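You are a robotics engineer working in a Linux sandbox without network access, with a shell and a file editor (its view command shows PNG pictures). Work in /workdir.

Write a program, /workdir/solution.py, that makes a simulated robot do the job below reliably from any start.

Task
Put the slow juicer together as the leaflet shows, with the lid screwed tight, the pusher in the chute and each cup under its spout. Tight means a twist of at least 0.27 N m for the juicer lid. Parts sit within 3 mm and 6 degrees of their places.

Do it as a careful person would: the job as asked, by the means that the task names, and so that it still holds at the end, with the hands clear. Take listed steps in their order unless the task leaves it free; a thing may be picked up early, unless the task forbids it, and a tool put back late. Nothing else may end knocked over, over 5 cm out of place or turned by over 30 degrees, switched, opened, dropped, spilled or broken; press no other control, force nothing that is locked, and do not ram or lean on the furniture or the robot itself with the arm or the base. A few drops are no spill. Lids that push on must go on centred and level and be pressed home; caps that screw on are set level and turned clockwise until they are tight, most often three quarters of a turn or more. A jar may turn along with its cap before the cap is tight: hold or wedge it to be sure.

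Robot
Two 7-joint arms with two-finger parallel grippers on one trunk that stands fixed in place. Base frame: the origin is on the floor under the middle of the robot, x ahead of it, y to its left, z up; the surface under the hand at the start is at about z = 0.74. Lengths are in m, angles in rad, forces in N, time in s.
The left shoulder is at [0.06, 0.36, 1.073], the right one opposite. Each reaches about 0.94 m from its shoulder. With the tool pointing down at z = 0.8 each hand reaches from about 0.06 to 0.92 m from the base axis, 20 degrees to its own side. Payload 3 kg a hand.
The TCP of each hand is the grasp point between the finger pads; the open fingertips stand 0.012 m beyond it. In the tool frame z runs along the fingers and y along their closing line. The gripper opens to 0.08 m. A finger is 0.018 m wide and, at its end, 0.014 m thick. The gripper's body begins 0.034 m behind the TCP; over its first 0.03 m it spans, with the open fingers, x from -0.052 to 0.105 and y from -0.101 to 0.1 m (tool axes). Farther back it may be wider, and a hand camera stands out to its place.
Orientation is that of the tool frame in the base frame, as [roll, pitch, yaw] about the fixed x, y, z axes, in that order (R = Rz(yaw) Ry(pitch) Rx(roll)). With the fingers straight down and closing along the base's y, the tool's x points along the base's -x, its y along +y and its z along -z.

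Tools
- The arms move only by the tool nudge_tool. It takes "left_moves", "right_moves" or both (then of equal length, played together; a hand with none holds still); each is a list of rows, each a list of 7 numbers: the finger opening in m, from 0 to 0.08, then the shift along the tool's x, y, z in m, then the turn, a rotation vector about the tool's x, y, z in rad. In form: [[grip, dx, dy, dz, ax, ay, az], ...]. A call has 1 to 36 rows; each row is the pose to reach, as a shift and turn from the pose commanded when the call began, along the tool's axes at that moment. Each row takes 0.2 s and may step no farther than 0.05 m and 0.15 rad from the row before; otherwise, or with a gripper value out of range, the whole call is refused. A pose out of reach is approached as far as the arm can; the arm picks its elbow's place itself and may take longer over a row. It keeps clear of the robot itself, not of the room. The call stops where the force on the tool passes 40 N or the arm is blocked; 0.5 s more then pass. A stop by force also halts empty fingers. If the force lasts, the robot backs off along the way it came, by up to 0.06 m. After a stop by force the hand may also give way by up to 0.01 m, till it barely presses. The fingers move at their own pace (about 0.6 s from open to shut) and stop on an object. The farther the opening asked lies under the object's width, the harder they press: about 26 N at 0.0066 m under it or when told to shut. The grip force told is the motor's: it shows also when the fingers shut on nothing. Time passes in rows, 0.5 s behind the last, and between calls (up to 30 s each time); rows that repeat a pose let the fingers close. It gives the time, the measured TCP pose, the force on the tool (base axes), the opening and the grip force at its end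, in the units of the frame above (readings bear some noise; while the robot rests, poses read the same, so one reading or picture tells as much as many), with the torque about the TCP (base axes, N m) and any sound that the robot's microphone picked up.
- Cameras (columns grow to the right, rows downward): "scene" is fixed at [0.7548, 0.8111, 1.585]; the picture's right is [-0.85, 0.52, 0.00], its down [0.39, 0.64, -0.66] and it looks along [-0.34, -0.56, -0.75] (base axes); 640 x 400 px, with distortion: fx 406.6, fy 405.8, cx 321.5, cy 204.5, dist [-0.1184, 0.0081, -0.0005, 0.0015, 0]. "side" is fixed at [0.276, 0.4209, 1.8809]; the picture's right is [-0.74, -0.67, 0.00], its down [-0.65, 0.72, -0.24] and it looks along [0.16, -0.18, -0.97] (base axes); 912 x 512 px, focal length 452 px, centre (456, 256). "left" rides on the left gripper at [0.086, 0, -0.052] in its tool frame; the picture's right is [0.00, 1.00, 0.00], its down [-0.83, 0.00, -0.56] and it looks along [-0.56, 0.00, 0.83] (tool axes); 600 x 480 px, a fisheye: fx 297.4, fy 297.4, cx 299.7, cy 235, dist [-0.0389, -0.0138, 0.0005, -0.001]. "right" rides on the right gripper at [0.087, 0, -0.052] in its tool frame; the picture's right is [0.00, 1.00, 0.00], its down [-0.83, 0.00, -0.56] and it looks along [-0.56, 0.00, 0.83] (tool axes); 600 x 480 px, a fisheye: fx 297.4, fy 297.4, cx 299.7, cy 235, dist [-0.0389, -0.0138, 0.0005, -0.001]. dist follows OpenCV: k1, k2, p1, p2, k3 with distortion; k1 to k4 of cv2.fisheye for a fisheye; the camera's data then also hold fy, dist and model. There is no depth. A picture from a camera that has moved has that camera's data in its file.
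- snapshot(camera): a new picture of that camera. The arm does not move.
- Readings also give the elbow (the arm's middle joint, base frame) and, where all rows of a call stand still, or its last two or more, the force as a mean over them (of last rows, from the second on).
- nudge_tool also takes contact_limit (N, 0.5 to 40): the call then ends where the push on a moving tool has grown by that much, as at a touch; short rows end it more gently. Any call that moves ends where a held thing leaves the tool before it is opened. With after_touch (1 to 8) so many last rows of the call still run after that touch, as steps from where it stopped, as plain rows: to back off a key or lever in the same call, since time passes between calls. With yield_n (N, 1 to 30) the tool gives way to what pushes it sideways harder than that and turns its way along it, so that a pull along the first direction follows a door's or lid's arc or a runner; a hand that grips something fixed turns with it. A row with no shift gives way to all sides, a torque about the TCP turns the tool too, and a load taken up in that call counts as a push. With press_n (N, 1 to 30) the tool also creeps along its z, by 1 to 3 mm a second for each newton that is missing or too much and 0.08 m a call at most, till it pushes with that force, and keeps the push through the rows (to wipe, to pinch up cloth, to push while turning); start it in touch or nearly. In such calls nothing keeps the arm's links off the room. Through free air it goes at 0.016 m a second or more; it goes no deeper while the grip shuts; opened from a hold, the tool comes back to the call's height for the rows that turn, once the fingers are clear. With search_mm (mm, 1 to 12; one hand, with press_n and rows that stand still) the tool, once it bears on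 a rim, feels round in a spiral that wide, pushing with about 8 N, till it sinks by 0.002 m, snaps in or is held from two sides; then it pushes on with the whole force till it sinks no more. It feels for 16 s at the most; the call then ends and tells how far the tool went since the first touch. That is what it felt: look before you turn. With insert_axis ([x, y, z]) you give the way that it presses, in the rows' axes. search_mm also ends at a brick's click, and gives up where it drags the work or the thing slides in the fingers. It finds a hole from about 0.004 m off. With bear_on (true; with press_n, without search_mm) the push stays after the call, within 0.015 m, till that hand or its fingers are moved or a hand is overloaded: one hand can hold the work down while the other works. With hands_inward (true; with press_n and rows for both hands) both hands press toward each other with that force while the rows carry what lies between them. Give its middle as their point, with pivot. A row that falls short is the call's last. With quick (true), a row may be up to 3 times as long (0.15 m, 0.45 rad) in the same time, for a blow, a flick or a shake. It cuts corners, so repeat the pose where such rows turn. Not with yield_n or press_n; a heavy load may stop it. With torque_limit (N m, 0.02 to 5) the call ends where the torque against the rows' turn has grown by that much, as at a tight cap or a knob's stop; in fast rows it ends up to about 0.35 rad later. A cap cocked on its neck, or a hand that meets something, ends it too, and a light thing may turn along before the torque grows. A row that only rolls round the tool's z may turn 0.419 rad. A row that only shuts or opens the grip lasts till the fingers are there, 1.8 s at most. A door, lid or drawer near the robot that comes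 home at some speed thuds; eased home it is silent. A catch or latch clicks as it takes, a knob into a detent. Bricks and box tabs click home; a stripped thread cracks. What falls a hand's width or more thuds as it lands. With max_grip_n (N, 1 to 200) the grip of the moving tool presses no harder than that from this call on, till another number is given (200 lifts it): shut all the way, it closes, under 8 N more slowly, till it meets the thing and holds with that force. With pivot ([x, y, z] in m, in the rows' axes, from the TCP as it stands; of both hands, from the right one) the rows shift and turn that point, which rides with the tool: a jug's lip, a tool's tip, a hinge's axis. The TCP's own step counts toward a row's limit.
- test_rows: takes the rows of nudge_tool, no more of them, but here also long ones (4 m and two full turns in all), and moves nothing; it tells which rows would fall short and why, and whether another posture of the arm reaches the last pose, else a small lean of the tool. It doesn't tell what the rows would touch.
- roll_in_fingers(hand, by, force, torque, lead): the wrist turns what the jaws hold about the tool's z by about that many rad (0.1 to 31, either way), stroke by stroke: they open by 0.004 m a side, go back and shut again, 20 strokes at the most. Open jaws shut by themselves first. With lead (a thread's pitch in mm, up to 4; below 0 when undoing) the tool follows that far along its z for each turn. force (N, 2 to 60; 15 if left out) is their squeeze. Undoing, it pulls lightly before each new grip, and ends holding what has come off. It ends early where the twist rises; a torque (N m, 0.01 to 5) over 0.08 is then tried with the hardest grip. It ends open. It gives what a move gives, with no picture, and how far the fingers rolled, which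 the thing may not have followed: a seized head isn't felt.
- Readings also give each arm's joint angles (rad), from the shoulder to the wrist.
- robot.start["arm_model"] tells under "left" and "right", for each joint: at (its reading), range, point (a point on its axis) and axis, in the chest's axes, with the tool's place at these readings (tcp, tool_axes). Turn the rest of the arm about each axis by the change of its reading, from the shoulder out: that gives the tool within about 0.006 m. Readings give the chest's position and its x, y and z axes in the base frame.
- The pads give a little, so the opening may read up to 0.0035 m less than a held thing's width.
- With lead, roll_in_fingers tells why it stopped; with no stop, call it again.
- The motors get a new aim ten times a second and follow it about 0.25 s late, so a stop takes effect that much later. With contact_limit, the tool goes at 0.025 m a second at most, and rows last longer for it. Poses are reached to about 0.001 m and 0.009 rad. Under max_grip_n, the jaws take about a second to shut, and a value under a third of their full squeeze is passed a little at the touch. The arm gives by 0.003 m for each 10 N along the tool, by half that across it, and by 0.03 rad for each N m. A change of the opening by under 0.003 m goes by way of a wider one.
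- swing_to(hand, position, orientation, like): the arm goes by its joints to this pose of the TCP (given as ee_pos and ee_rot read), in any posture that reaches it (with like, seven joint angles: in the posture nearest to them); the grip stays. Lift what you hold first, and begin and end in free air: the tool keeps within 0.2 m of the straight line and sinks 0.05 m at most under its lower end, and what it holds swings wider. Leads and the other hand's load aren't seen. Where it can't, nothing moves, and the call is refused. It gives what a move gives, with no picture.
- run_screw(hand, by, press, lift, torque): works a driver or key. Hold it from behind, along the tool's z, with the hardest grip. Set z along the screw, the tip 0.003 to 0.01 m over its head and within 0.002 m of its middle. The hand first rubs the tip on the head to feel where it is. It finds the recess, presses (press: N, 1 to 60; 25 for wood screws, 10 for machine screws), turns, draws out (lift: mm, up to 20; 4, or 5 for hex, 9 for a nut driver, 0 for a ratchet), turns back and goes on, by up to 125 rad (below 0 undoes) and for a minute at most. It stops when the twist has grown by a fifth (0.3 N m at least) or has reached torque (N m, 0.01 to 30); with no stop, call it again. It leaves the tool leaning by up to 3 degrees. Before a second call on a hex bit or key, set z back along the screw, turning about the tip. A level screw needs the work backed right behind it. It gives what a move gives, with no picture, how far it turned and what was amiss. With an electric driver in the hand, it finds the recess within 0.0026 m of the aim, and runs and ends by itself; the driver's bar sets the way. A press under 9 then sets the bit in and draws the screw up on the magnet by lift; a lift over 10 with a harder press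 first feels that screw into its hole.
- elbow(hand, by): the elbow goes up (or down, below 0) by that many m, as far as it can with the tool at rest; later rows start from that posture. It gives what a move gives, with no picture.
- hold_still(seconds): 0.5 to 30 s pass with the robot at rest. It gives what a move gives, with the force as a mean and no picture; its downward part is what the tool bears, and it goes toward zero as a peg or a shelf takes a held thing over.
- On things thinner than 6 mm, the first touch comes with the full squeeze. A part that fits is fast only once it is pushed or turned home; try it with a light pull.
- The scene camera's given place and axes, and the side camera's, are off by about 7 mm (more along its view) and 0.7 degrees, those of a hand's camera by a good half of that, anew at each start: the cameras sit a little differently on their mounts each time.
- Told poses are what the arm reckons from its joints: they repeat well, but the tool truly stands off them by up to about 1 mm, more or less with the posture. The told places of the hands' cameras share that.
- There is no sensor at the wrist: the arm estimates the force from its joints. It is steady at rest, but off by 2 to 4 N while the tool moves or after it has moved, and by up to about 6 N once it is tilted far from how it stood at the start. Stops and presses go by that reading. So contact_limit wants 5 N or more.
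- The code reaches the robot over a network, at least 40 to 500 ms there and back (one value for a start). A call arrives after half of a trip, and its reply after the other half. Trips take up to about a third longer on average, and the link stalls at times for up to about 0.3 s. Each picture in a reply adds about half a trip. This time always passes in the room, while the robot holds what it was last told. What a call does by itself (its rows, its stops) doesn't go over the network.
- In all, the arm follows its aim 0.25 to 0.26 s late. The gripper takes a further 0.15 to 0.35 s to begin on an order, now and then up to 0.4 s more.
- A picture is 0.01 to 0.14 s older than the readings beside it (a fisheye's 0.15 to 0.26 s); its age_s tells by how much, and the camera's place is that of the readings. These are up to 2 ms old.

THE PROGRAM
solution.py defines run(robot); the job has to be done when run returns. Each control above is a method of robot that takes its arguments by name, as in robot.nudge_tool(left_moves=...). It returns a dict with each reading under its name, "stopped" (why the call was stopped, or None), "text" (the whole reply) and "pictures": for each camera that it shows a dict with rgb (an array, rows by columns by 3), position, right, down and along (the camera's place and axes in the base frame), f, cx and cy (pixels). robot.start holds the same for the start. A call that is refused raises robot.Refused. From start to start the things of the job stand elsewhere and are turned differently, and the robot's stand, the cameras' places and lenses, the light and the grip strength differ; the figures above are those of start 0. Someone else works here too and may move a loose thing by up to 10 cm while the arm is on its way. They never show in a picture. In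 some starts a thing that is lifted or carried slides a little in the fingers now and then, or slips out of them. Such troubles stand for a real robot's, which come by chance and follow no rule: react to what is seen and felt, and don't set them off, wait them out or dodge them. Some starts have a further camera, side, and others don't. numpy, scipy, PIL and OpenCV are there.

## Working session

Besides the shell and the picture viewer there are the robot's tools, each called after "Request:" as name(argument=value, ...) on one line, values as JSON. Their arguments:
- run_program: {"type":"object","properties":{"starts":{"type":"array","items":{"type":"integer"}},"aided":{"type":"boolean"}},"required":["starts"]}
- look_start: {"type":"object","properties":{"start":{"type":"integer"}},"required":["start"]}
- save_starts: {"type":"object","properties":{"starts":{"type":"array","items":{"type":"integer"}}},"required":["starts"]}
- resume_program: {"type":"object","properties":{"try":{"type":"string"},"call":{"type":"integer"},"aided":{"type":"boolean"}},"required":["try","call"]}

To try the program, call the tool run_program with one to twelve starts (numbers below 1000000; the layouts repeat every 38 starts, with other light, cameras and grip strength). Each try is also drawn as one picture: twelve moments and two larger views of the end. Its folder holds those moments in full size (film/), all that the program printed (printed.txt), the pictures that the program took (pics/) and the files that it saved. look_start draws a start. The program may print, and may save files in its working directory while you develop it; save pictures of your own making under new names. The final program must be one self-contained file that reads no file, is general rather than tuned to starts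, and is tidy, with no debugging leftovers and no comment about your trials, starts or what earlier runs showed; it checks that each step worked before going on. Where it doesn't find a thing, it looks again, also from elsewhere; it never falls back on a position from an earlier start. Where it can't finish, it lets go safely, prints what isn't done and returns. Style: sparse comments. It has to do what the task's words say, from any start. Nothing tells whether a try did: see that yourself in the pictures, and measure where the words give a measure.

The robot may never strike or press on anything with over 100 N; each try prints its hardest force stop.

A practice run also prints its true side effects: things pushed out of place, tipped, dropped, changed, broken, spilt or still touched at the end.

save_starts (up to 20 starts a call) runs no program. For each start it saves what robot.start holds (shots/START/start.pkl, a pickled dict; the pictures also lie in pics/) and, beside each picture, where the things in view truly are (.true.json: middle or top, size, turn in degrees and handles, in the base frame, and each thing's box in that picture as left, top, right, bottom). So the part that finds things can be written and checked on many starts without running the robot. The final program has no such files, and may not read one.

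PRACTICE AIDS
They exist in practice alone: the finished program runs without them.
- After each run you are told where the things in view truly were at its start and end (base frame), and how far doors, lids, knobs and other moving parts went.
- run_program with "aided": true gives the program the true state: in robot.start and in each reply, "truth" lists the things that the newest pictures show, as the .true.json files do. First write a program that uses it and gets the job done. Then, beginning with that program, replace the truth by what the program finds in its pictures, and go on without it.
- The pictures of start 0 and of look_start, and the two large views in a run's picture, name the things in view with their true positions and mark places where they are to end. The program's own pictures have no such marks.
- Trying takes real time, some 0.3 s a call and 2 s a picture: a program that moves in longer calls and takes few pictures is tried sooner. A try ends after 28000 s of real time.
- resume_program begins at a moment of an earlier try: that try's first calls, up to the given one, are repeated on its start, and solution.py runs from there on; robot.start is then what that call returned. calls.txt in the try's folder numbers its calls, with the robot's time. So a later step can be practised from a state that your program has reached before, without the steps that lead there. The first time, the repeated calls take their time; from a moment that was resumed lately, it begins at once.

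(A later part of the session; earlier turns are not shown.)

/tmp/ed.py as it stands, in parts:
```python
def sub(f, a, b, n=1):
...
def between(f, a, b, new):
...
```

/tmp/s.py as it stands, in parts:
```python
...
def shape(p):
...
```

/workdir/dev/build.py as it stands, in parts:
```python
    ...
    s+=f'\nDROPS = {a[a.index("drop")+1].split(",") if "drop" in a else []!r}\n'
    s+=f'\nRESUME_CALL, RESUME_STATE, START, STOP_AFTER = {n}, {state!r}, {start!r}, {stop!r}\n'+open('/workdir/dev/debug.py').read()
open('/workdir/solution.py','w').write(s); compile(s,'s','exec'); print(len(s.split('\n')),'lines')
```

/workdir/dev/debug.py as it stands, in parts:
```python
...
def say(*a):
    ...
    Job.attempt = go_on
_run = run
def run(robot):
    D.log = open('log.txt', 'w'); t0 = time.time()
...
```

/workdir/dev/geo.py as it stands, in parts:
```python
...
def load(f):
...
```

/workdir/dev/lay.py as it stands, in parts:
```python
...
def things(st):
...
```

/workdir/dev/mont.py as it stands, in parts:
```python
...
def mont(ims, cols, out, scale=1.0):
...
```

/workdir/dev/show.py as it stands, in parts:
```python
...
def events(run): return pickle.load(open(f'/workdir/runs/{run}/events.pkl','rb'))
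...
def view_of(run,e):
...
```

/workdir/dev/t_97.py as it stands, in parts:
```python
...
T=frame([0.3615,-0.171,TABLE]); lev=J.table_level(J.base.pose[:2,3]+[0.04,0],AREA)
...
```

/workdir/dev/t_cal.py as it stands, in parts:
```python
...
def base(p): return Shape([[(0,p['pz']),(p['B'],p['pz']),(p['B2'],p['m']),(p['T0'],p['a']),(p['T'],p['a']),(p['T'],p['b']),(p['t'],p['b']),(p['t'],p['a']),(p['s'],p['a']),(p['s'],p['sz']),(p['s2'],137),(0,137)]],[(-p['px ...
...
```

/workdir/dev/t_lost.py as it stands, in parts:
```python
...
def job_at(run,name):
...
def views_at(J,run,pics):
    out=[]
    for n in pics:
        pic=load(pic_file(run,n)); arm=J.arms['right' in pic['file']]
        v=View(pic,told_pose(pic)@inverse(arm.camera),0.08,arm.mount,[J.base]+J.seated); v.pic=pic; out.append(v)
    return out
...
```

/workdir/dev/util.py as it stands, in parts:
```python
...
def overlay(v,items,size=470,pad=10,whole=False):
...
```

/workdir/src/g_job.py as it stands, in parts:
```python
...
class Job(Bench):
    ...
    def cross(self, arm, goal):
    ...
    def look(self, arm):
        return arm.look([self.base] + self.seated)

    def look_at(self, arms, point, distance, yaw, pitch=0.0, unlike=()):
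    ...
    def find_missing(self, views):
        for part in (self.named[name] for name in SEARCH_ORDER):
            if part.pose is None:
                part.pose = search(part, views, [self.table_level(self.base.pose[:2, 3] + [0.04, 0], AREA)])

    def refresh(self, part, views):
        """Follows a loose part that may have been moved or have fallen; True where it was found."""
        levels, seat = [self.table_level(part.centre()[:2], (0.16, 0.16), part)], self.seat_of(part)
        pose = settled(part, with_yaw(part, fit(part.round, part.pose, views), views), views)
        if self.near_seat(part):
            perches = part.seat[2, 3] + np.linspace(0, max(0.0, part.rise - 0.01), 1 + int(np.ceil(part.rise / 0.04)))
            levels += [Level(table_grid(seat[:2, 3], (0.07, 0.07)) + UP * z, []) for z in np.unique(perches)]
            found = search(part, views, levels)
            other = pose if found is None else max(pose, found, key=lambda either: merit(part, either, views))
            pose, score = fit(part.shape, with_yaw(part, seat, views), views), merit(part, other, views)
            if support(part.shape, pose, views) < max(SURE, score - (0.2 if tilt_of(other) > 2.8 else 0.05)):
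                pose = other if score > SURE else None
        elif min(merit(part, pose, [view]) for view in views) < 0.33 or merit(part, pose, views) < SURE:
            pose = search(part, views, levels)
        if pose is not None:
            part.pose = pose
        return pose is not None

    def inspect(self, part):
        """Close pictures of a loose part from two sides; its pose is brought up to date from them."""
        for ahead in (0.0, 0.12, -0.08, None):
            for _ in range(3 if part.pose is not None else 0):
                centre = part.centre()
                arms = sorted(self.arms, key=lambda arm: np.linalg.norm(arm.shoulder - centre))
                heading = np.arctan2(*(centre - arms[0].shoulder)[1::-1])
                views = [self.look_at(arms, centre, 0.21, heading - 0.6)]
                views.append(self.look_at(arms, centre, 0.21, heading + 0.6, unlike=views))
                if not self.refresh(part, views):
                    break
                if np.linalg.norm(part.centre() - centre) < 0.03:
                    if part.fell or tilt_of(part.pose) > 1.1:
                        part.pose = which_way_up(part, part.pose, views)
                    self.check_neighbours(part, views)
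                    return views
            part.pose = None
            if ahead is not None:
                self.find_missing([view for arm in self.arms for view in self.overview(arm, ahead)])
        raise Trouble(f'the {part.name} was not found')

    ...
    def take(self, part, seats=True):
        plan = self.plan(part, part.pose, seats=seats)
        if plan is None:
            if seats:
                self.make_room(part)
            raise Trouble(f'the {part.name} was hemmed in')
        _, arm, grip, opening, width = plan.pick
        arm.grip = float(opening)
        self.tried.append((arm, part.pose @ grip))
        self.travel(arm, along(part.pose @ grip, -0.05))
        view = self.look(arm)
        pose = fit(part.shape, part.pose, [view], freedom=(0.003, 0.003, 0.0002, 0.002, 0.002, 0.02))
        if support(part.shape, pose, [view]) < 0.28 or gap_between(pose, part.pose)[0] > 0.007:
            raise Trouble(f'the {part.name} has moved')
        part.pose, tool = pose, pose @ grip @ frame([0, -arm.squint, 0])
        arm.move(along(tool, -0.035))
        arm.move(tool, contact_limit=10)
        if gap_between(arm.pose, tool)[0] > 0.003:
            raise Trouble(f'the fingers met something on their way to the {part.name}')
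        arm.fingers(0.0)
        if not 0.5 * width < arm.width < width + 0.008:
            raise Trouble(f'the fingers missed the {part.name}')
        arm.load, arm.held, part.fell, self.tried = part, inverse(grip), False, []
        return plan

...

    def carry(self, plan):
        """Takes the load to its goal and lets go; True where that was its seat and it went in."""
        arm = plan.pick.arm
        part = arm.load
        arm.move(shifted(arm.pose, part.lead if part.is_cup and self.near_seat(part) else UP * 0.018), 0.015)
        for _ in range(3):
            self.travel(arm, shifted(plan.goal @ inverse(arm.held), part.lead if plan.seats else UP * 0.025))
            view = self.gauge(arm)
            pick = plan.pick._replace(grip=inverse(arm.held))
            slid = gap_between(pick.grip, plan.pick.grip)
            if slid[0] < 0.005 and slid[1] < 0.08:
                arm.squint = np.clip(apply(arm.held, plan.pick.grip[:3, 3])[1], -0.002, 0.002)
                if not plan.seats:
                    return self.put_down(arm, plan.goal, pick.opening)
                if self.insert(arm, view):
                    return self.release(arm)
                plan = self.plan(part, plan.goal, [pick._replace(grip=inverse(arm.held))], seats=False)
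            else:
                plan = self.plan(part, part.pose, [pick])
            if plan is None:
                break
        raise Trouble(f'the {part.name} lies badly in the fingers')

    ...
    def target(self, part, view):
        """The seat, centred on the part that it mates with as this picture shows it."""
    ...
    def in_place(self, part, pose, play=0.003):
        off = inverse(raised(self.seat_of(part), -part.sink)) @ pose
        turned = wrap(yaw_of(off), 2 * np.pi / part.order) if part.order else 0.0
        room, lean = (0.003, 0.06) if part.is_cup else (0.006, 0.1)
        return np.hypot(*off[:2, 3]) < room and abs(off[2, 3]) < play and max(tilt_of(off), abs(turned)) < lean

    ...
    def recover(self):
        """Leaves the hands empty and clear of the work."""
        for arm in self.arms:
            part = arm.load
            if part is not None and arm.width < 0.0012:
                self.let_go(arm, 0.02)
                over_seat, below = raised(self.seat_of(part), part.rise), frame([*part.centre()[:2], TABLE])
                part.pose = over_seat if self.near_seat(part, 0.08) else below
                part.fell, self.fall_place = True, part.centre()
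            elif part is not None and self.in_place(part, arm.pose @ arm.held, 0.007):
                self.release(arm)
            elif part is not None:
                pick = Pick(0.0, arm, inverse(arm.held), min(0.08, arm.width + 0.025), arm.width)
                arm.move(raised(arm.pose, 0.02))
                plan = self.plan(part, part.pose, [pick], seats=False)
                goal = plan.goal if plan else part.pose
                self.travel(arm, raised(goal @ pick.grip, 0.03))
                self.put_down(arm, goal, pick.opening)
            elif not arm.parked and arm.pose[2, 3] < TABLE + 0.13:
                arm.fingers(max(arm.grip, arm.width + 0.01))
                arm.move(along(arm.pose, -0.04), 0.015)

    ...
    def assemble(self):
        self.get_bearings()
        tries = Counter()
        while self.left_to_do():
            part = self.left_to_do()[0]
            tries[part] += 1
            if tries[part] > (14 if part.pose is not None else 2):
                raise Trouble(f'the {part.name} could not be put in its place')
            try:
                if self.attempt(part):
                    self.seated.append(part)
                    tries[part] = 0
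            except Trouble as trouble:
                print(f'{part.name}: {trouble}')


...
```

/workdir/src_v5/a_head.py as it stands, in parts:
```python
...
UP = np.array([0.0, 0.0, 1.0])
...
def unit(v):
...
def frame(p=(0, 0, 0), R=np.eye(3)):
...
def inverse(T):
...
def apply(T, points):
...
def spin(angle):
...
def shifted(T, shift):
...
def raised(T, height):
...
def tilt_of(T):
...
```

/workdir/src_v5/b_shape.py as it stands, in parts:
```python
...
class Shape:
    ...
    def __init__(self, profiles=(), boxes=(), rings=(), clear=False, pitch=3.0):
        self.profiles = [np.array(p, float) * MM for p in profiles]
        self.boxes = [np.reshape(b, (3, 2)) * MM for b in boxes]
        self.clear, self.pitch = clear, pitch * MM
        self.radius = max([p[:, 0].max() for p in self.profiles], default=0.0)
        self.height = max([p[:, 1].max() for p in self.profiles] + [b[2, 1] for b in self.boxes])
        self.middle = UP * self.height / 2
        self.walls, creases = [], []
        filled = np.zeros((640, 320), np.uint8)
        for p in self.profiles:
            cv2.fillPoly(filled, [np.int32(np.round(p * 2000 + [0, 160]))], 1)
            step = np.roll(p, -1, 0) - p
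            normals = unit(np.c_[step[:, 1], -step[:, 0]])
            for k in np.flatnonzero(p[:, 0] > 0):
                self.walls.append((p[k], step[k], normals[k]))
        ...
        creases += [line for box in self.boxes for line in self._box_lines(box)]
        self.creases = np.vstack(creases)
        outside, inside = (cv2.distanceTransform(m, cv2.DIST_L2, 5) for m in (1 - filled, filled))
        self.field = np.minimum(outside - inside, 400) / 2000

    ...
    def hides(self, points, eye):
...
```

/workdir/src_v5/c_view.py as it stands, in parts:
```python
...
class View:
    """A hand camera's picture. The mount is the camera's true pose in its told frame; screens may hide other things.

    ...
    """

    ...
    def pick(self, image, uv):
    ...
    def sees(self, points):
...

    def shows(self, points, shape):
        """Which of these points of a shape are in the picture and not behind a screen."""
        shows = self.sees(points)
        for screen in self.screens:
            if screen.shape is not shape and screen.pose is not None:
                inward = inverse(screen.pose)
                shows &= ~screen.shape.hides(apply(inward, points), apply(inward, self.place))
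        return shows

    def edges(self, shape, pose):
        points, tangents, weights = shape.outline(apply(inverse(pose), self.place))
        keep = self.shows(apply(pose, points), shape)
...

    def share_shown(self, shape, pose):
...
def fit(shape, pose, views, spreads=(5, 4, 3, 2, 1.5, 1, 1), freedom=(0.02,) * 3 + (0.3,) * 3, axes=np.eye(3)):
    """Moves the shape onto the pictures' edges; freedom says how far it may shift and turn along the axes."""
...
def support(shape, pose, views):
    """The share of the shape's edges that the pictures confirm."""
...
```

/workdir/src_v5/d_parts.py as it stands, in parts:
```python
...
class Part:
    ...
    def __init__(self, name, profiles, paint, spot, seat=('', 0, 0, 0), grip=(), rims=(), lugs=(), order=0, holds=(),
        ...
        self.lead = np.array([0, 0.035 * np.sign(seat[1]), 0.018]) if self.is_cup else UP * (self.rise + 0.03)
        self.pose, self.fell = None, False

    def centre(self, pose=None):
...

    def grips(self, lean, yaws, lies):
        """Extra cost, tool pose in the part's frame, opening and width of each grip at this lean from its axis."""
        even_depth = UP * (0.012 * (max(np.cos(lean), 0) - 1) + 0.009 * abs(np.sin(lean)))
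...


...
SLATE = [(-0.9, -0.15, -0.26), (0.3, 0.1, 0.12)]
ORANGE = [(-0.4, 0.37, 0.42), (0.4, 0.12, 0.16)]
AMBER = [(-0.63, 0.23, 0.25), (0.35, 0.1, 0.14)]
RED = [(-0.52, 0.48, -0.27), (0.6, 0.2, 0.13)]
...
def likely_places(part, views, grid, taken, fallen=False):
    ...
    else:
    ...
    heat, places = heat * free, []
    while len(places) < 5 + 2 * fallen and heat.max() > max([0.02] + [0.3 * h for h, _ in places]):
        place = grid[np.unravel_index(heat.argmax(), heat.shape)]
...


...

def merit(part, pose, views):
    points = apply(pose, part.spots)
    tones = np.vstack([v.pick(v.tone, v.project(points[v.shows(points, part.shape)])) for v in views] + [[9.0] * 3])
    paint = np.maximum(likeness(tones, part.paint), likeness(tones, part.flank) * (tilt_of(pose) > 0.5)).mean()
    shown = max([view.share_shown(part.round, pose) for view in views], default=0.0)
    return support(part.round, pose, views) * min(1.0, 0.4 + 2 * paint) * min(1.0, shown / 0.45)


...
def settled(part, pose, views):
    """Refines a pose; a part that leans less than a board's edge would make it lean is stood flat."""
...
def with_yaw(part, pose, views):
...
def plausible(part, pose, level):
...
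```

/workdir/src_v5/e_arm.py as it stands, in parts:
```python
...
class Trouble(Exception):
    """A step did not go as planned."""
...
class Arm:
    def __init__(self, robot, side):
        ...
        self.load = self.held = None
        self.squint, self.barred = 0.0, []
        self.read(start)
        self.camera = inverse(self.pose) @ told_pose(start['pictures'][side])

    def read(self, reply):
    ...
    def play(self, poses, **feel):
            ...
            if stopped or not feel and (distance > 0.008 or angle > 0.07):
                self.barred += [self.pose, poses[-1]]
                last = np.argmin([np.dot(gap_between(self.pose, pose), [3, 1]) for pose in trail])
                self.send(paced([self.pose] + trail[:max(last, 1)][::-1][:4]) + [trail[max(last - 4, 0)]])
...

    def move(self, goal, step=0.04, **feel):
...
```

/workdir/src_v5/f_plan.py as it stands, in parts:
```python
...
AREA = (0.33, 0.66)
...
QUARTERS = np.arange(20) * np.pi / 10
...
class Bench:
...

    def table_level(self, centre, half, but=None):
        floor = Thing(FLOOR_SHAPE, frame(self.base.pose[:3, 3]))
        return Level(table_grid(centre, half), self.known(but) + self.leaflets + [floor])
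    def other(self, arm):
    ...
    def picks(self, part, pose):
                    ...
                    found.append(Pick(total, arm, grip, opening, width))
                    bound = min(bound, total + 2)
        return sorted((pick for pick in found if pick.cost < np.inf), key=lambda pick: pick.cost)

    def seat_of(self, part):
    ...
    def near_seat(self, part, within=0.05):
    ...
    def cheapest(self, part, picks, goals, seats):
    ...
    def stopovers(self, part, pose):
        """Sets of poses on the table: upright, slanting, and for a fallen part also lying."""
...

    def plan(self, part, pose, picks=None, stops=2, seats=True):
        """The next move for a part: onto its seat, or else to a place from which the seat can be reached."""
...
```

```bash
cd /workdir && cat > /tmp/e10.py <<'EOF'
exec(open('/tmp/ed.py').read())
sub('src/d_parts.py', "ORANGE = [(-0.4, 0.37, 0.42), (0.4, 0.12, 0.16)]", "ORANGE = [(-0.35, 0.38, 0.47), (0.4, 0.14, 0.18)]")
sub('src/d_parts.py', "AMBER = [(-0.63, 0.23, 0.25), (0.35, 0.1, 0.14)]", "AMBER = [(-0.63, 0.27, 0.32), (0.35, 0.13, 0.2)]")
sub('src/d_parts.py', "        self.pose, self.fell = None, False\n", "        self.pose, self.fell, self.misses = None, False, 0\n")
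sub('src/d_parts.py', "while len(places) < 5 + 2 * fallen and", "while len(places) < 5 + 2 * fallen + part.misses and")
sub('src/d_parts.py', "def merit(part, pose, views):\n", "def merit(part, pose, views):\n    \"\"\"How well edges and colour confirm the pose. Colour counts for less once searches have missed the part.\"\"\"\n")
sub('src/d_parts.py', "min(1.0, 0.4 + 2 * paint)", "min(1.0, 0.4 + 0.15 * part.misses + 2 * paint)")
sub('src/g_job.py', """self.base.pose[:2, 3] + [0.04, 0], AREA)])
""", """self.base.pose[:2, 3] + [0.04, 0], AREA)])
                part.misses = min(3, part.misses + (part.pose is None))
""")
EOF
python3 /tmp/e10.py && cd dev && python3 t_97.py | head -3 && cat > t_cup.py <<'EOF'
from t_lost import *
import os,re
for d in sorted(glob.glob('/workdir/runs/02*')):
    run=os.path.basename(d)
    if not os.path.exists(d+'/events.pkl'): continue
    S=pickle.load(open(d+'/states.pkl','rb')); ev=events(run)
    cups=[e for e in ev if e['kind']=='inspect' and e['name'].endswith('cup')]
    if 'bowl' not in S: continue
    for a,b in zip(cups[::2],cups[1::2]):
        J=job_at(run,'bowl'); p=J.named[a['name']]; seat=J.seat_of(p)
        if np.linalg.norm(p.centre(a['pose'])[:2]-seat[:2,3])>0.02: continue
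        before=[e for e in ev if e['pic']<a['pic'] and e['kind']=='sits']
        J.seated=[]
        for e in before:
            q=J.named[e['name']]; q.pose=e['pose']
            if q not in J.seated: J.seated.append(q)
        vs=[view_of(run,e) for e in (a,b)]
        for v in vs: v.screens=[J.base]+J.seated
        J.target(p,vs[-1]); seat=J.seat_of(p)
        free=fit(p.shape,seat,vs); flat=fit(p.shape,seat,vs,freedom=(0.02,0.02,2e-5,2e-4,2e-4,0.1))
        o=lambda T: np.round((T[:3,3]-seat[:3,3])*1000,1)
        print(run,a['pic'],p.name[0],'free',o(free),'%.1f %.2f'%(np.degrees(tilt_of(free)),support(p.shape,free,vs)),'flat',o(flat),'%.1f %.2f'%(np.degrees(tilt_of(flat)),support(p.shape,flat,vs)),'was',o(p.pose)[:2])
EOF
python3 t_cup.py
```

```text
likely [array([ 0.372, -0.165]), array([ 0.342, -0.192]), array([ 0.319, -0.657]), array([ 0.344, -0.497]), array([ 0.807, -0.612])]
fallen [array([ 0.372, -0.165]), array([ 0.319, -0.662]), array([ 0.342, -0.5  ]), array([ 0.329, -0.192]), array([ 0.547, -0.595]), array([ 0.817, -0.617]), array([ 0.447, -0.532])]
[ 360.4 -171.9  737.3  -24.1    4.    36.3] 0.5173860863500649 0.5173860863500649 True
020_start39 219 j free [ 1.4 -1.8 -0.7] 0.1 0.75 flat [ 1.1 -1.8 -0. ] 0.0 0.73 was [ 0.5 -0.2]
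020_start44 232 j free [-1.4 -0.4 -0.1] 0.1 0.67 flat [-1.4 -0.4 -0. ] 0.0 0.67 was [-0.3  0.3]
020_start44 244 p free [-0.7  0.3 -0.3] 0.1 0.68 flat [-0.9  0.3 -0. ] 0.0 0.68 was [-0.7  0.2]
020_start47 217 j free [-0.2  0.8  0.6] 0.1 0.72 flat [-0.1  0.6  0. ] 0.0 0.70 was [-0.2  1.2]
020_start49 230 j free [-0.4 -0.7 -0.4] 0.3 0.66 flat [-0.4 -0.7 -0. ] 0.0 0.65 was [-0.5 -0.3]
020_start49 246 p free [ 0.   0.1 -0.6] 0.3 0.67 flat [-0.2  0.3 -0. ] 0.0 0.68 was [ 0.4 -0.7]
020_start54 299 j free [-1.2 -1.   0.2] 0.8 0.65 flat [-1.1 -1.3  0. ] 0.0 0.66 was [-1.1 -0.3]
020_start54 316 p free [-0.2 -0.7 -0.3] 0.7 0.67 flat [-0.2  0.1  0. ] 0.0 0.69 was [ 0.1 -2.3]
020_start57 294 j free [-0.3 -0.3  0.3] 1.0 0.56 flat [ 0.5 -0.3 -0. ] 0.0 0.57 was [1.2 0. ]
020_start57 300 p free [-0.4  0.4 -0.5] 0.3 0.61 flat [-0.3  0.6 -0. ] 0.0 0.61 was [ 0.2 -0.4]
020_start57 556 j free [ 0.3 -0.1  0.6] 0.2 0.60 flat [ 0.4 -0.1  0. ] 0.0 0.59 was [1.2 0.1]
020_start57 562 p free [-0.5  0.2 -0.5] 0.5 0.62 flat [-0.4  0.6 -0. ] 0.0 0.62 was [ 0.  -0.6]Traceback (most recent call last):
  File "/workdir/dev/t_cup.py", line 17, in <module>
    vs=[view_of(run,e) for e in (a,b)]
        ~~~~~~~^^^^^^^
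  File "/workdir/dev/show.py", line 11, in view_of
    pic=load(pic_file(run,e['pic'])); v=View(pic,e['tool'],e['opening'],e['mount']); v.pic=pic; return v
             ~~~~~~~~^^^^^^^^^^^^^^
  File "/workdir/dev/show.py", line 9, in pic_file
    return dict(zip(calls[::-1],files[::-1]))[n]
           ~~~~~~~~~~~~~~~~~~~~~~~~~~~~~~~~~~^^^
KeyError: 835
```

```bash
cd /workdir/dev && sed -i 's/^        vs=\[view_of(run,e) for e in (a,b)\]/        try: vs=[view_of(run,e) for e in (a,b)]\n        except KeyError: continue/; s#runs/02\*#runs/02[1-9]*#' t_cup.py && python3 t_cup.py
```

```text
021_start27 457 p free [-0.2 -1.9 -0.3] 0.2 0.72 flat [-0.5 -1.9 -0. ] 0.0 0.72 was [0.9 1. ]
022_start65 426 p free [-0.4  0.1  1. ] 0.3 0.63 flat [0.1 0.6 0. ] 0.0 0.58 was [0.5 0.1]
023_start62 230 j free [ 0.2 -1.4 -0.6] 0.1 0.71 flat [ 0.  -1.3 -0. ] 0.0 0.69 was [ 0.4 -0.9]
023_start62 263 j free [-0.1 -1.3 -0.3] 0.0 0.72 flat [-0.2 -1.2 -0. ] 0.0 0.72 was [ 0.3 -0.9]
023_start62 461 p free [-0.  -0.2 -0.3] 0.8 0.64 flat [0.2 0.8 0. ] 0.0 0.67 was [ 0.5 -0.6]
023_start62 580 p free [-0.   0.8 -0.4] 0.1 0.68 flat [ 0.1  0.7 -0. ] 0.0 0.68 was [-0.  -0.6]
023_start64 172 j free [-0.7 -1.3 -0.3] 0.0 0.77 flat [-0.8 -1.3 -0. ] 0.0 0.77 was [-0.9 -1.3]
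023_start64 405 j free [-0.2 -0.8 -1. ] 0.3 0.74 flat [-0.4 -0.7 -0. ] 0.0 0.73 was [-0.8 -0.4]
023_start64 417 p free [ 0.3 -1.7 -0.6] 0.1 0.72 flat [ 0.3 -2.1 -0. ] 0.0 0.71 was [0.2 0.7]
023_start64 458 j free [-0.1 -0.7 -1.3] 0.4 0.74 flat [-0.5 -0.7 -0. ] 0.0 0.71 was [-0.9 -0.7]
023_start64 470 p free [ 0.3 -1.5 -0.8] 0.3 0.72 flat [ 0.3 -2.2 -0. ] 0.0 0.70 was [0.4 0.4]
023_start64 511 j free [ 0.7 -0.7 -1.4] 0.6 0.69 flat [ 0.6 -0.8 -0. ] 0.0 0.68 was [ 0.3 -0.9]
023_start64 523 p free [ 0.3 -1.9 -0.7] 0.2 0.74 flat [ 0.3 -2.5 -0. ] 0.0 0.72 was [0.5 0.5]
023_start64 558 j free [-0.1 -0.9 -1.2] 0.2 0.73 flat [-0.3 -0.8 -0. ] 0.0 0.71 was [-0.6 -0.5]
023_start64 570 p free [ 0.5 -1.9 -0.3] 0.2 0.74 flat [ 0.5 -2.4 -0. ] 0.0 0.73 was [0.9 0.6]
023_start64 607 j free [ 0.  -0.7 -0.9] 0.5 0.74 flat [-0.2 -0.9 -0. ] 0.0 0.73 was [-0.4 -1.8]
023_start64 618 p free [ 0.4 -2.5  0.4] 0.2 0.72 flat [ 0.4 -2.6  0. ] 0.0 0.71 was [0.6 0.4]
023_start64 656 j free [-0.1 -0.8 -0.1] 0.4 0.72 flat [-0.1 -1.1  0. ] 0.0 0.73 was [-0.4 -0.6]
023_start64 668 p free [ 0.3 -1.6 -0.7] 0.3 0.72 flat [ 0.2 -2.2 -0. ] 0.0 0.71 was [0.5 0.5]
025_start77 242 j free [-0.1 -0.3 -0.7] 0.2 0.73 flat [-0.3 -0.3 -0. ] 0.0 0.71 was [-0.1  0.1]
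025_start85 335 j free [-0.1  1.  -1.4] 0.2 0.70 flat [-0.2  1.3 -0. ] 0.0 0.63 was [-0.2  2. ]
025_start85 349 p free [-0.5 -1.1 -2.9] 2.5 0.48 flat [ 0.3  1.1 -0. ] 0.0 0.57 was [-0.4  0.3]
025_start85 355 p free [-0.1  0.8 -1.3] 0.7 0.57 flat [ 0.2  1.2 -0. ] 0.0 0.58 was [-0.5  0.2]
026_start89 162 j free [ 0.1 -1.9  0.1] 0.1 0.67 flat [ 0.1 -1.8  0. ] 0.0 0.66 was [ 0.2 -1.7]
026_start90 248 j free [ 0.5 -0.1 -0. ] 0.3 0.67 flat [ 0.4 -0.3  0. ] 0.0 0.66 was [ 0.1 -0. ]
026_start90 260 p free [ 0.1 -0.4 -0.2] 0.4 0.62 flat [ 0.2 -0.1 -0. ] 0.0 0.61 was [ 0.6 -1.2]
026_start98 296 j free [-0.1 -0.1 -4.6] 1.2 0.57 flat [-0.3 -0.6 -0. ] 0.0 0.57 was [0.6 0.3]
```

```bash
cd /workdir && cat > /tmp/e11.py <<'EOF'
exec(open('/tmp/ed.py').read())
G,F='src/g_job.py','src/f_plan.py'
sub(G, """            pose, score = fit(part.shape, with_yaw(part, seat, views), views), merit(part, other, views)
""", """            pose, score = self.fit_at_seat(part, views), merit(part, other, views)
""")
sub(G, """    def refresh(self, part, views):
""", """    def fit_at_seat(self, part, views):
        \"\"\"A cup is taken to stand flat unless the pictures clearly say otherwise.\"\"\"
        seat = with_yaw(part, self.seat_of(part), views)
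        free, flat = fit(part.shape, seat, views), fit(part.shape, seat, views, freedom=(0.02, 0.02, 2e-5, 2e-4, 2e-4, 0.1))
        return flat if part.is_cup and support(part.shape, flat, views) > support(part.shape, free, views) - 0.08 else free

    def refresh(self, part, views):
""")
sub(G, """        room, lean = (0.003, 0.06) if part.is_cup else (0.006, 0.1)
""", """        room, lean = (0.003 + 0.0015 * self.roofed(part), 0.06) if part.is_cup else (0.006, 0.1)
""")
sub(G, """        arm.move(shifted(arm.pose, part.lead if part.is_cup and self.near_seat(part) else UP * 0.018), 0.015)
""", """        self.lift(arm)
""")
sub(G, """    def carry(self, plan):
""", """    def lift(self, arm):
        \"\"\"Raises the load a little; a cup is drawn out from under its spout as well.\"\"\"
        part = arm.load
        off = part.centre(arm.pose @ arm.held) - part.centre(self.seat_of(part))
        arm.move(shifted(arm.pose, part.lead if part.is_cup and np.linalg.norm(off) < 0.03 else UP * 0.018), 0.015)

    def carry(self, plan):
""")
sub(G, """                arm.move(raised(arm.pose, 0.02))
                plan = self.plan(part, part.pose, [pick], seats=False)
""", """                self.lift(arm)
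                plan = self.plan(part, part.pose, [pick], seats=False)
""")
sub(G, """                raise Trouble(f'the {part.name} could not be put in its place')
""", """                raise Trouble(f'the {part.name} could not be put in its place')
            if sum(arm.hold_ups for arm in self.arms) > 4:
                raise Trouble('the arms were held up too often')
""")
sub('src/e_arm.py', "        self.squint, self.barred = 0.0, []\n", "        self.squint, self.barred, self.hold_ups = 0.0, [], 0\n")
sub('src/e_arm.py', "                self.barred += [self.pose, poses[-1]]\n", "                self.barred, self.hold_ups = self.barred + [self.pose, poses[-1]], self.hold_ups + 1\n")
sub(F, """                    bound = min(bound, total + 2)
""", """                    bound = min(bound, total + (8 if self.roofed(part) else 2))
""")
sub(F, """    def table_level(self, centre, half, but=None):
""", """    def roofed(self, part):
        \"\"\"Whether a spout hangs over the part's seat, so that only a leaning hand gets there.\"\"\"
        return part.is_cup and not all(other.is_cup for other in self.seated)

    def table_level(self, centre, half, but=None):
""")
between(F, "    def plan(self, part, pose", None, '''    def plan(self, part, pose, held=None, stops=2, seats=True):
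        """The next move for a part: onto its seat, or else to a place from which the seat can be reached.

        For a part that is held, any free place will do at a pinch.
        """
        picks, makeshift = [held] if held else self.picks(part, pose), None
        if not picks:
            return None
        if seats and tilt_of(pose) < 1.1:
            yaws = np.arange(part.order) * 2 * np.pi / part.order if part.order else QUARTERS
            plan = self.cheapest(part, picks, [self.seat_of(part) @ spin(yaw) for yaw in yaws], True)
            if plan:
                return plan
        for goals in filter(None, self.stopovers(part, pose)) if stops else ():
            lies = tilt_of(goals[0]) > 1.1
            plan = self.cheapest(part, picks[:30], goals, False) if stops > lies else None
            if plan and (0.1 < tilt_of(plan.goal) < 1.1 or self.plan(part, plan.goal, stops=int(lies))):
                return plan
            makeshift = makeshift or plan
        return makeshift if held else None
''')
sub(G, "[pick._replace(grip=inverse(arm.held))], seats=False)", "pick._replace(grip=inverse(arm.held)), seats=False)")
sub(G, "self.plan(part, part.pose, [pick])", "self.plan(part, part.pose, pick)")
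sub(G, "self.plan(part, part.pose, [pick], seats=False)", "self.plan(part, part.pose, pick, seats=False)")
sub('dev/build.py', """    s+=f'\\nDROPS""", """    s+=f'\\nKNOCK = {a[a.index("knock")+1].split(",") if "knock" in a else []!r}\\n'
    s+=f'\\nDROPS""")
sub('dev/debug.py', "_run = run\n", '''if KNOCK:
    _attempt2 = Job.attempt
    def knocked(job, part):
        if KNOCK and part.name == KNOCK[0]:
            KNOCK.clear()
            for cup in job.parts[:2]:
                say('KNOCK', cup.name); job.seated.remove(cup); job.inspect(cup); job.carry(job.take(cup, seats=False))
            return False
        return _attempt2(job, part)
    Job.attempt = knocked
_run = run
''')
EOF
python3 /tmp/e11.py && grep -n "self.plan(" src/*.py && awk 'length>125{print FILENAME": "FNR}' src/*.py; python3 dev/build.py resume 026_start98 sieve knock sieve
```

```text
src/f_plan.py:292:            if plan and (0.1 < tilt_of(plan.goal) < 1.1 or self.plan(part, plan.goal, stops=int(lies))):
src/g_job.py:160:            helps = self.plan(part, part.pose) is not None
src/g_job.py:168:        plan = self.plan(part, part.pose, seats=seats)
src/g_job.py:236:                plan = self.plan(part, plan.goal, pick._replace(grip=inverse(arm.held)), seats=False)
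src/g_job.py:238:                plan = self.plan(part, part.pose, pick)
src/g_job.py:384:                plan = self.plan(part, part.pose, pick, seats=False)
resume 026_start98 call 248
1801 lines
```

```bash
cd /workdir && cat > /tmp/e12.py <<'EOF'
exec(open('/tmp/ed.py').read())
sub('src/e_arm.py', "                self.barred, self.hold_ups = self.barred + [self.pose, poses[-1]], self.hold_ups + 1\n", "                self.barred += [self.pose, poses[-1]]\n                self.bumps += bool(stopped)\n")
sub('src/e_arm.py', "self.barred, self.hold_ups = 0.0", "self.barred, self.bumps = 0.0")
sub('src/g_job.py', "sum(arm.hold_ups for arm in self.arms) > 4", "sum(arm.bumps for arm in self.arms) > 4")
sub('src/g_job.py', "'the arms were held up too often'", "'the arms keep bumping into something'")
EOF
python3 /tmp/e12.py; python3 dev/build.py resume 026_start98 sieve knock sieve
```

```text
resume 026_start98 call 248
1802 lines
```

Request:
resume_program(try="026_start98", call=248, aided=true)

```text
start 98: the program ran to its end; ended at 1275 s after 332 calls; force stops 0; side effects: none; picture: runs/027_start98/film.png
truly, at the start (base frame, m): juice cup middle [0.335, -0.248, 0.784], turned 148.0 degrees; pulp cup middle [0.297, -0.419, 0.784], turned 96.0 degrees; juicer bowl middle [0.619, 0.28, 0.777], turned -163.0 degrees; shaft seal middle [0.38, -0.348, 0.756], turned 140.0 degrees; wiper cage middle [0.435, 0.357, 0.778], turned -79.0 degrees; sieve basket middle [0.367, -0.068, 0.778], turned 166.0 degrees; auger middle [0.614, -0.494, 0.793], turned -111.0 degrees; pusher middle [0.483, -0.58, 0.762], turned -178.0 degrees; juicer lid middle [0.577, -0.325, 0.804], turned 35.0 degrees; slow juicer base middle [0.515, -0.1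, 0.808], turned -90.0 degrees; juicer basket board middle [0.489, 0.201, 0.745], turned -84.0 degrees; juicer lid board middle [0.475, -0.394, 0.745], turned -83.0 degrees
truly, at the end (base frame, m): juice cup middle [0.411, -0.012, 0.768], turned -48.0 degrees; pulp cup middle [0.515, -0.192, 0.787], turned -74.0 degrees; juicer bowl middle [0.515, -0.1, 0.871], turned -90.0 degrees; shaft seal middle [0.516, -0.1, 0.854], turned 172.0 degrees; wiper cage middle [0.515, -0.1, 0.88], turned -90.0 degrees; sieve basket middle [0.366, -0.068, 0.778], turned 166.0 degrees; auger middle [0.614, -0.494, 0.793], turned -111.0 degrees; pusher middle [0.483, -0.58, 0.762], turned -178.0 degrees; juicer lid middle [0.577, -0.325, 0.804], turned 35.0 degrees
sieve: the juice cup slipped out of the fingers
juice cup: the juice cup was not found
juice cup: the juice cup was not found
Stopped: the juice cup could not be put in its place. Not done: juice cup, sieve, auger, lid, pusher
```

```bash
cd /workdir && grep -v target runs/027_start98/log.txt | cut -c1-200 | head -30; tail -n +1 runs/027_start98/calls.txt | grep snapshot | sed -n '78,96p' | tr '\n' ';'
```

```text
248     0  KNOCK juice cup
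262   527  refresh juice cup True p[515.6  -8.8   8. ] t0.0 y-90 | err[ 1. -1.  0.] true t0 y122.0
262   527  seen juice cup p[515.6  -8.8   8. ] t0.0 y-90 | err[ 1. -1.  0.] true t0 y122.0 merit [0.56, 0.53]
262   527  plan ('5.3', 'left', 'p[516.  -9.  81.] lean31 y-72', 'RELAY p[ 346.7 -200.5    0. ] t0.0 y91', 'p[ 347. -200.   73.] lean31 y109')
274   570  took juice cup p[516.3  -8.3   8. ] t0.1 y-90 pre 0.69 w 55.1 q [ 0.38  0.52  0.38  2.17  1.33  0.11 -1.9 ]
280   587  gauge p[ 347.  -199.2   19.3] t1.5 y92 | err[ 1. -1.  7.] true t1 y-53.0 slid [ 1.5 -0.1  5.4] [  3. -25. -23.] s0 0.42 max 0.50 k9 w 54.5
280   587  plan ('5.9', 'left', 'p[516.  -7.  86.] lean30 y-73', 'seat', 'p[517.  -6.  86.] lean29 y-91')
281   597  .  {} z214.8 F [-2.6, -0.9, -0.3] T [-0.05, -0.29, 0.08] w 0.0 stopped in row 31 (left hand): the held thing left the tool
281   597  TROUBLE in carry the juice cup slipped out of the fingers sup 0.15
281   597  ===== juice cup
298   629    refresh juice cup True p[399.   23.2  27.6] t89.8 y4 | err[ 1. -1. -0.] true t90 y-48.0
304   666    refresh juice cup False p[399.   23.2  27.6] t89.8 y4 | err[ 1. -1. -0.] true t90 y-48.0
350   758    refresh juice cup False p[399.2  23.5  26.2] t89.1 y2 | err[ 2. -1. -1.] true t90 y-48.0
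396   853    refresh juice cup False p[399.4  23.4  26.9] t89.6 y2 | err[ 2. -1. -1.] true t90 y-48.0
441   960    refresh juice cup False p[399.7  23.4  26.2] t89.1 y23 | err[ 2. -1. -1.] true t90 y-48.0
441   960    TROUBLE in inspect the juice cup was not found sup 0.07
484  1048    refresh juice cup False p[399.4  23.2  25.9] t89.0 y3 | err[ 2. -1. -1.] true t90 y-48.0
528  1136    refresh juice cup False p[399.6  23.7  27.2] t89.7 y3 | err[ 2. -1. -0.] true t90 y-48.0
573  1246    refresh juice cup False p[399.5  23.5  26.2] t89.1 y28 | err[ 2. -1. -1.] true t90 y-48.0
573  1246    TROUBLE in inspect the juice cup was not found sup 0.39
580  1275  END real 940 cpu 213
379 822.6 s snapshot;385 831.3 s snapshot;393 847.8 s snapshot;396 853.2 s snapshot;404 881.2 s snapshot;410 889.8 s snapshot;413 893.6 s snapshot;421 907.9 s snapshot;427 916.6 s snapshot;432 923.7 s snapshot;438 955.2 s snapshot;441 960.6 s snapshot;449 989.2 s snapshot;455 997.7 s snapshot;458 1001.5 s snapshot;466 1016.1 s snapshot;472 1024.8 s snapshot;475 1028.6 s snapshot;481 1042.4 s snapshot;
```

View /workdir/runs/027_start98/film.png

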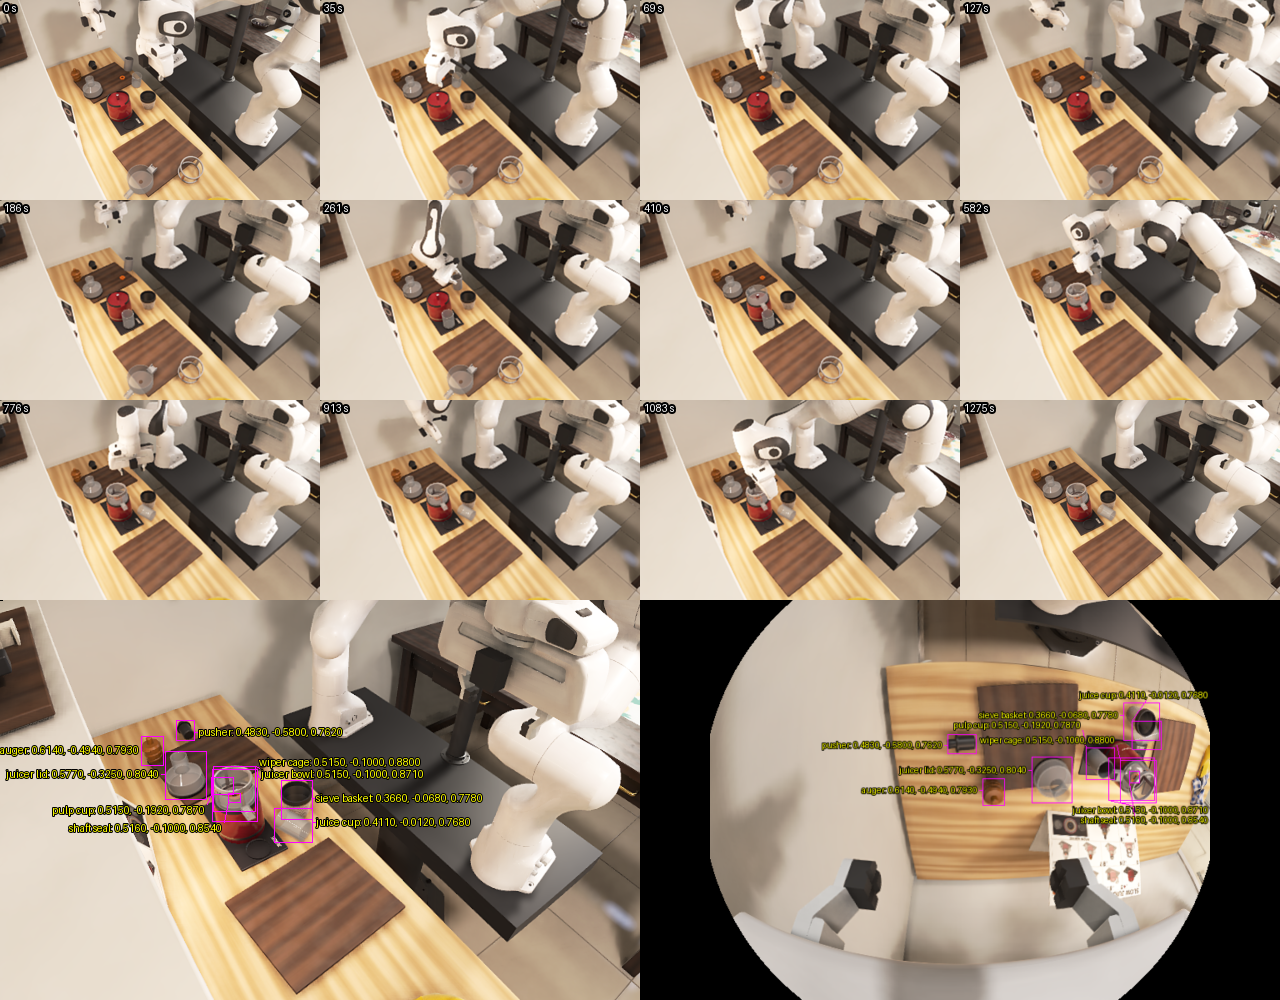

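```bash
cd /workdir/dev && cat > t_98.py <<'EOF'
from t_lost import *
run='027_start98'; J=job_at(run,'juice cup'); p=J.named['juice cup']; p.fell=True
c=np.array([0.411,-0.012,0.768]); z=unit(c-np.array([0.399,0.0232,0.7676])); x=np.cross(UP,z)
T=frame([0.399,0.0232,0.7676],np.array([x,np.cross(z,x),z]).T); ims=[]
for pics in ([301,304],[347,350],[393,396]):
    vs=views_at(J,run,pics); F=settled(p,fit(p.round,T,vs),vs)
    print(vec(F),[round(merit(p,F,[v]),2) for v in vs],round(merit(p,F,vs),2),[round(support(p.round,F,[v]),2) for v in vs],[round(v.share_shown(p.round,F),2) for v in vs],plausible(p,F,J.table_level(c[:2],(0.16,0.16),p)))
    ims+=[overlay(v,[(p.shape,F)],size=300,pad=60) for v in vs]
mont(ims,3,'/workdir/v/a.png')
EOF
python3 t_98.py
```

```text
[ 399.3   23.4  767.  1566.4  193.4  367.2] [np.float64(0.35), np.float64(0.41)] 0.41 [np.float64(0.38), np.float64(0.41)] [0.99, 0.99] True
[ 399.1   23.5  767.  1513.5  422.7  133.2] [np.float64(0.35), np.float64(0.41)] 0.4 [np.float64(0.38), np.float64(0.41)] [0.99, 0.99] True
[ 399.2   23.4  767.1 1543.1  341.1  229.5] [np.float64(0.28), np.float64(0.4)] 0.38 [np.float64(0.34), np.float64(0.4)] [0.99, 0.99] True
```

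View /workdir/v/a.png

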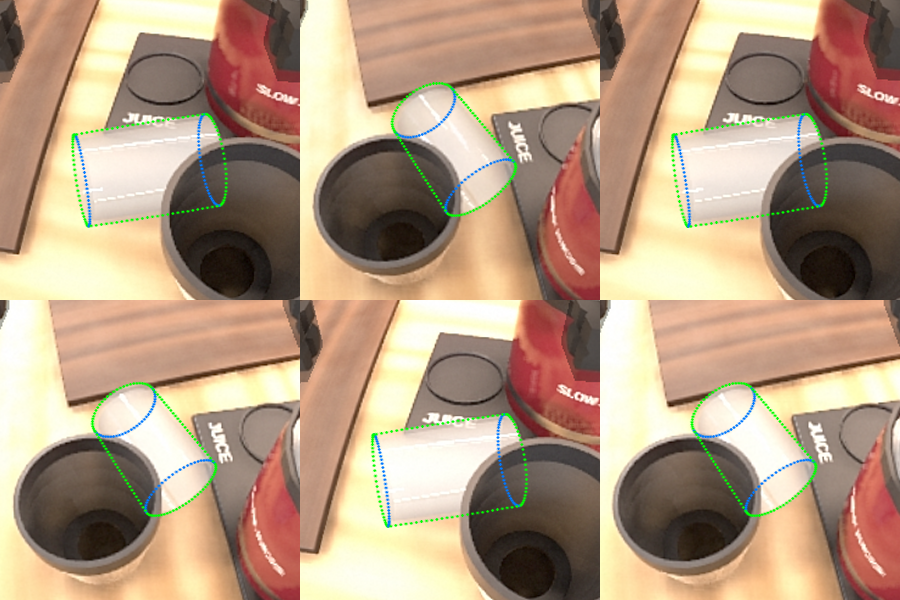

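```bash
cd /workdir && cat > /tmp/e13.py <<'EOF'
exec(open('/tmp/ed.py').read())
G,D='src/g_job.py','src/d_parts.py'
between('src/c_view.py', "    def shows(self, points, shape):", "    def edges(", '''    def shows(self, points, shape):
        """Which of these points of a shape are in the picture and not behind another part."""
        shows, rays = self.sees(points), unit(points - self.place)
        for screen in self.screens:
            if screen.pose is not None and shape not in (screen.shape, screen.round, screen.detail, screen.lugs):
                near = shows & (np.linalg.norm(np.cross(rays, screen.centre() - self.place), axis=1) < screen.reach)
                inward = inverse(screen.pose)
                shows[near] = ~screen.shape.hides(apply(inward, points[near]), apply(inward, self.place))
        return shows

''')
sub('src/c_view.py', "screen.reach", "screen.shape.reach")
sub('src/c_view.py', "screens may hide other things.", "screens are parts that may hide others.")
sub('src/b_shape.py', "        self.creases = np.vstack(creases)\n", "        self.creases = np.vstack(creases)\n        self.reach = np.linalg.norm(self.creases[:, :3] - self.middle, axis=1).max()\n")
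sub(G, "        return arm.look([self.base] + self.seated)\n", "        return arm.look([part for part in self.named.values() if part is not arm.load])\n")
sub(G, "                part.misses = min(3, part.misses + (part.pose is None))\n", "")
sub(G, "                heading = np.arctan2(*(centre - arms[0].shoulder)[1::-1])\n", "                heading = np.arctan2(*(centre - arms[0].shoulder)[1::-1]) + (0, 0, 0.9, -0.9)[part.misses % 4]\n")
sub(G, "            part.pose = None\n            if ahead", "            part.pose, part.misses = None, part.misses + 1\n            if ahead")
sub(G, "        arm.load, arm.held, part.fell, self.tried = part, inverse(grip), False, []\n", "        arm.load, arm.held, part.fell, part.misses, self.tried = part, inverse(grip), False, 0, []\n")
sub(D, "5 + 2 * fallen + part.misses and", "5 + 2 * fallen + part.leniency() and")
sub(D, "How well edges and colour confirm the pose. Colour counts for less once searches have missed the part.", "How well edges and colour confirm the pose.")
sub(D, "    return support(part.round, pose, views) * min(1.0, 0.4 + 0.15 * part.misses + 2 * paint) * min(1.0, shown / 0.45)\n",
"""    trust = min(1.0, 0.4 + 2 * paint + 0.15 * part.leniency()) * min(1.0, shown / 0.45) * (1 + 0.05 * part.leniency())
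    return support(part.round, pose, views) * trust
""")
sub(D, "    def grips(self, lean, yaws, lies):\n", '''    def leniency(self):
        """Grows as one search after another misses the part."""
        return min(3, max(0, self.misses - 1))

    def grips(self, lean, yaws, lies):
''')
sub('dev/t_lost.py', "[J.base]+J.seated)", "list(J.named.values()))")
EOF
python3 /tmp/e13.py && awk 'length>125{print FILENAME": "FNR}' src/*.py; cd dev && python3 t_98.py && cat t_cases.py t_fallen.py | head -60
```

```text
src/c_view.py: 15
[ 399.3   23.4  767.  1519.4  383.4  167.8] [np.float64(0.52), np.float64(0.55)] 0.56 [np.float64(0.52), np.float64(0.55)] [0.7, 0.7] True
[ 399.1   23.5  766.9 1560.1  224.3  335. ] [np.float64(0.51), np.float64(0.52)] 0.54 [np.float64(0.51), np.float64(0.52)] [0.71, 0.7] True
[ 399.3   23.3  767.  1552.6  287.1  278.7] [np.float64(0.43), np.float64(0.53)] 0.51 [np.float64(0.45), np.float64(0.53)] [0.71, 0.7] True
"""collects fallen-part cases from the logs -> cases.pkl"""
from t_lost import *
import re, os
cases=[]
for log in sorted(glob.glob('/workdir/runs/0*/log.txt')):
    run=log.split('/')[-2]
    if int(run[:3])<12: continue
    L=open(log).read().split('\n'); snaps=[int(l.split()[0]) for l in open(f'/workdir/runs/{run}/calls.txt') if 'snapshot' in l]
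    for i,l in enumerate(L):
        m=re.search(r'the ([a-z ]+) slipped',l)
        if not m: continue
        name=m[1]; got=None
        for l2 in L[i+1:]:
            if 'took' in l2: break
            r=re.search(r'^ *(\d+) +\d+ +(?:refresh|seen) '+name+r' (True |False )?p\[(.*?)\] t([\d.]+) y(\S+) \| err\[(.*?)\] true t(\d+)',l2)
            if r:
                n=int(r[1]); p=np.array(r[3].split(),float)/1000+[0,0,TABLE]; e=np.array(r[6].split(),float)/1000; c=None
                if float(r[4])==0: c=p+PARTS[name].shape.middle-e
                else:
                    ev=[x for x in events(run) if x['kind']=='inspect' and x['name']==name and x['pic']==n]
                    if ev: c=PARTS[name].centre(ev[0]['pose'])-e
                if got is None: got=dict(run=run,name=name,n=n,tilt=int(r[7]),centre=None)
                if c is not None: got['centre']=c; break
        if got and got['n'] in snaps and got['centre'] is not None and 0.74<got['centre'][2]<0.82:
            k=snaps.index(got['n']); got['near']=snaps[k-1:k+1]; got['wide']=snaps[k+1:k+7] if 'False' in ''.join(x for x in L if x.startswith('%3d '%got['n']) and 'refresh '+name in x) else []
            cases.append(got); print(run,name,got['tilt'],np.round(got['centre'],3),got['near'],got['wide'])
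pickle.dump(cases,open('cases.pkl','wb'))
"""t_fallen.py [k n]: search on the saved fallen-part cases"""
from t_lost import *
cases=pickle.load(open('cases.pkl','rb')); k,n=(map(int,sys.argv[1:3]) if len(sys.argv)>2 else (0,1))
only=sys.argv[3:] 
for i,c in enumerate(cases):
    if i%n!=k or (only and str(i) not in only): continue
    J=job_at(c['run'],c['name']); p=J.named[c['name']]; p.fell=True; out=''
    for kind in ('near','wide'):
        if not c[kind]: continue
        vs=views_at(J,c['run'],c[kind]); t0=time.time()
        if kind=='near':
            aim=vs[0].place+vs[0].pose[:3,2]*0.21
            level=J.table_level(aim[:2],(0.16,0.16),p); inside=np.abs(c['centre'][:2]-aim[:2]).max()<0.16
        else: level=J.table_level(J.base.pose[:2,3]+[0.04,0],AREA,p); inside=True
        if not inside: out+=' near:outside'; continue
        T=search(p,vs,[level])
        if T is None: r='NONE'
        else:
            e=np.linalg.norm(p.centre(T)-c['centre'])*1000; near=nearest_views(vs,p.centre(T))
            r='%s e%.0f t%.0f m%.2f'%('ok' if e<6 else 'WRONG',e,np.degrees(tilt_of(T)),merit(p,T,near))
        out+=' %s:%s %.0fs'%(kind,r,time.time()-t0)
    print(i,c['run'],c['name'],c['tilt'],out,flush=True)
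```

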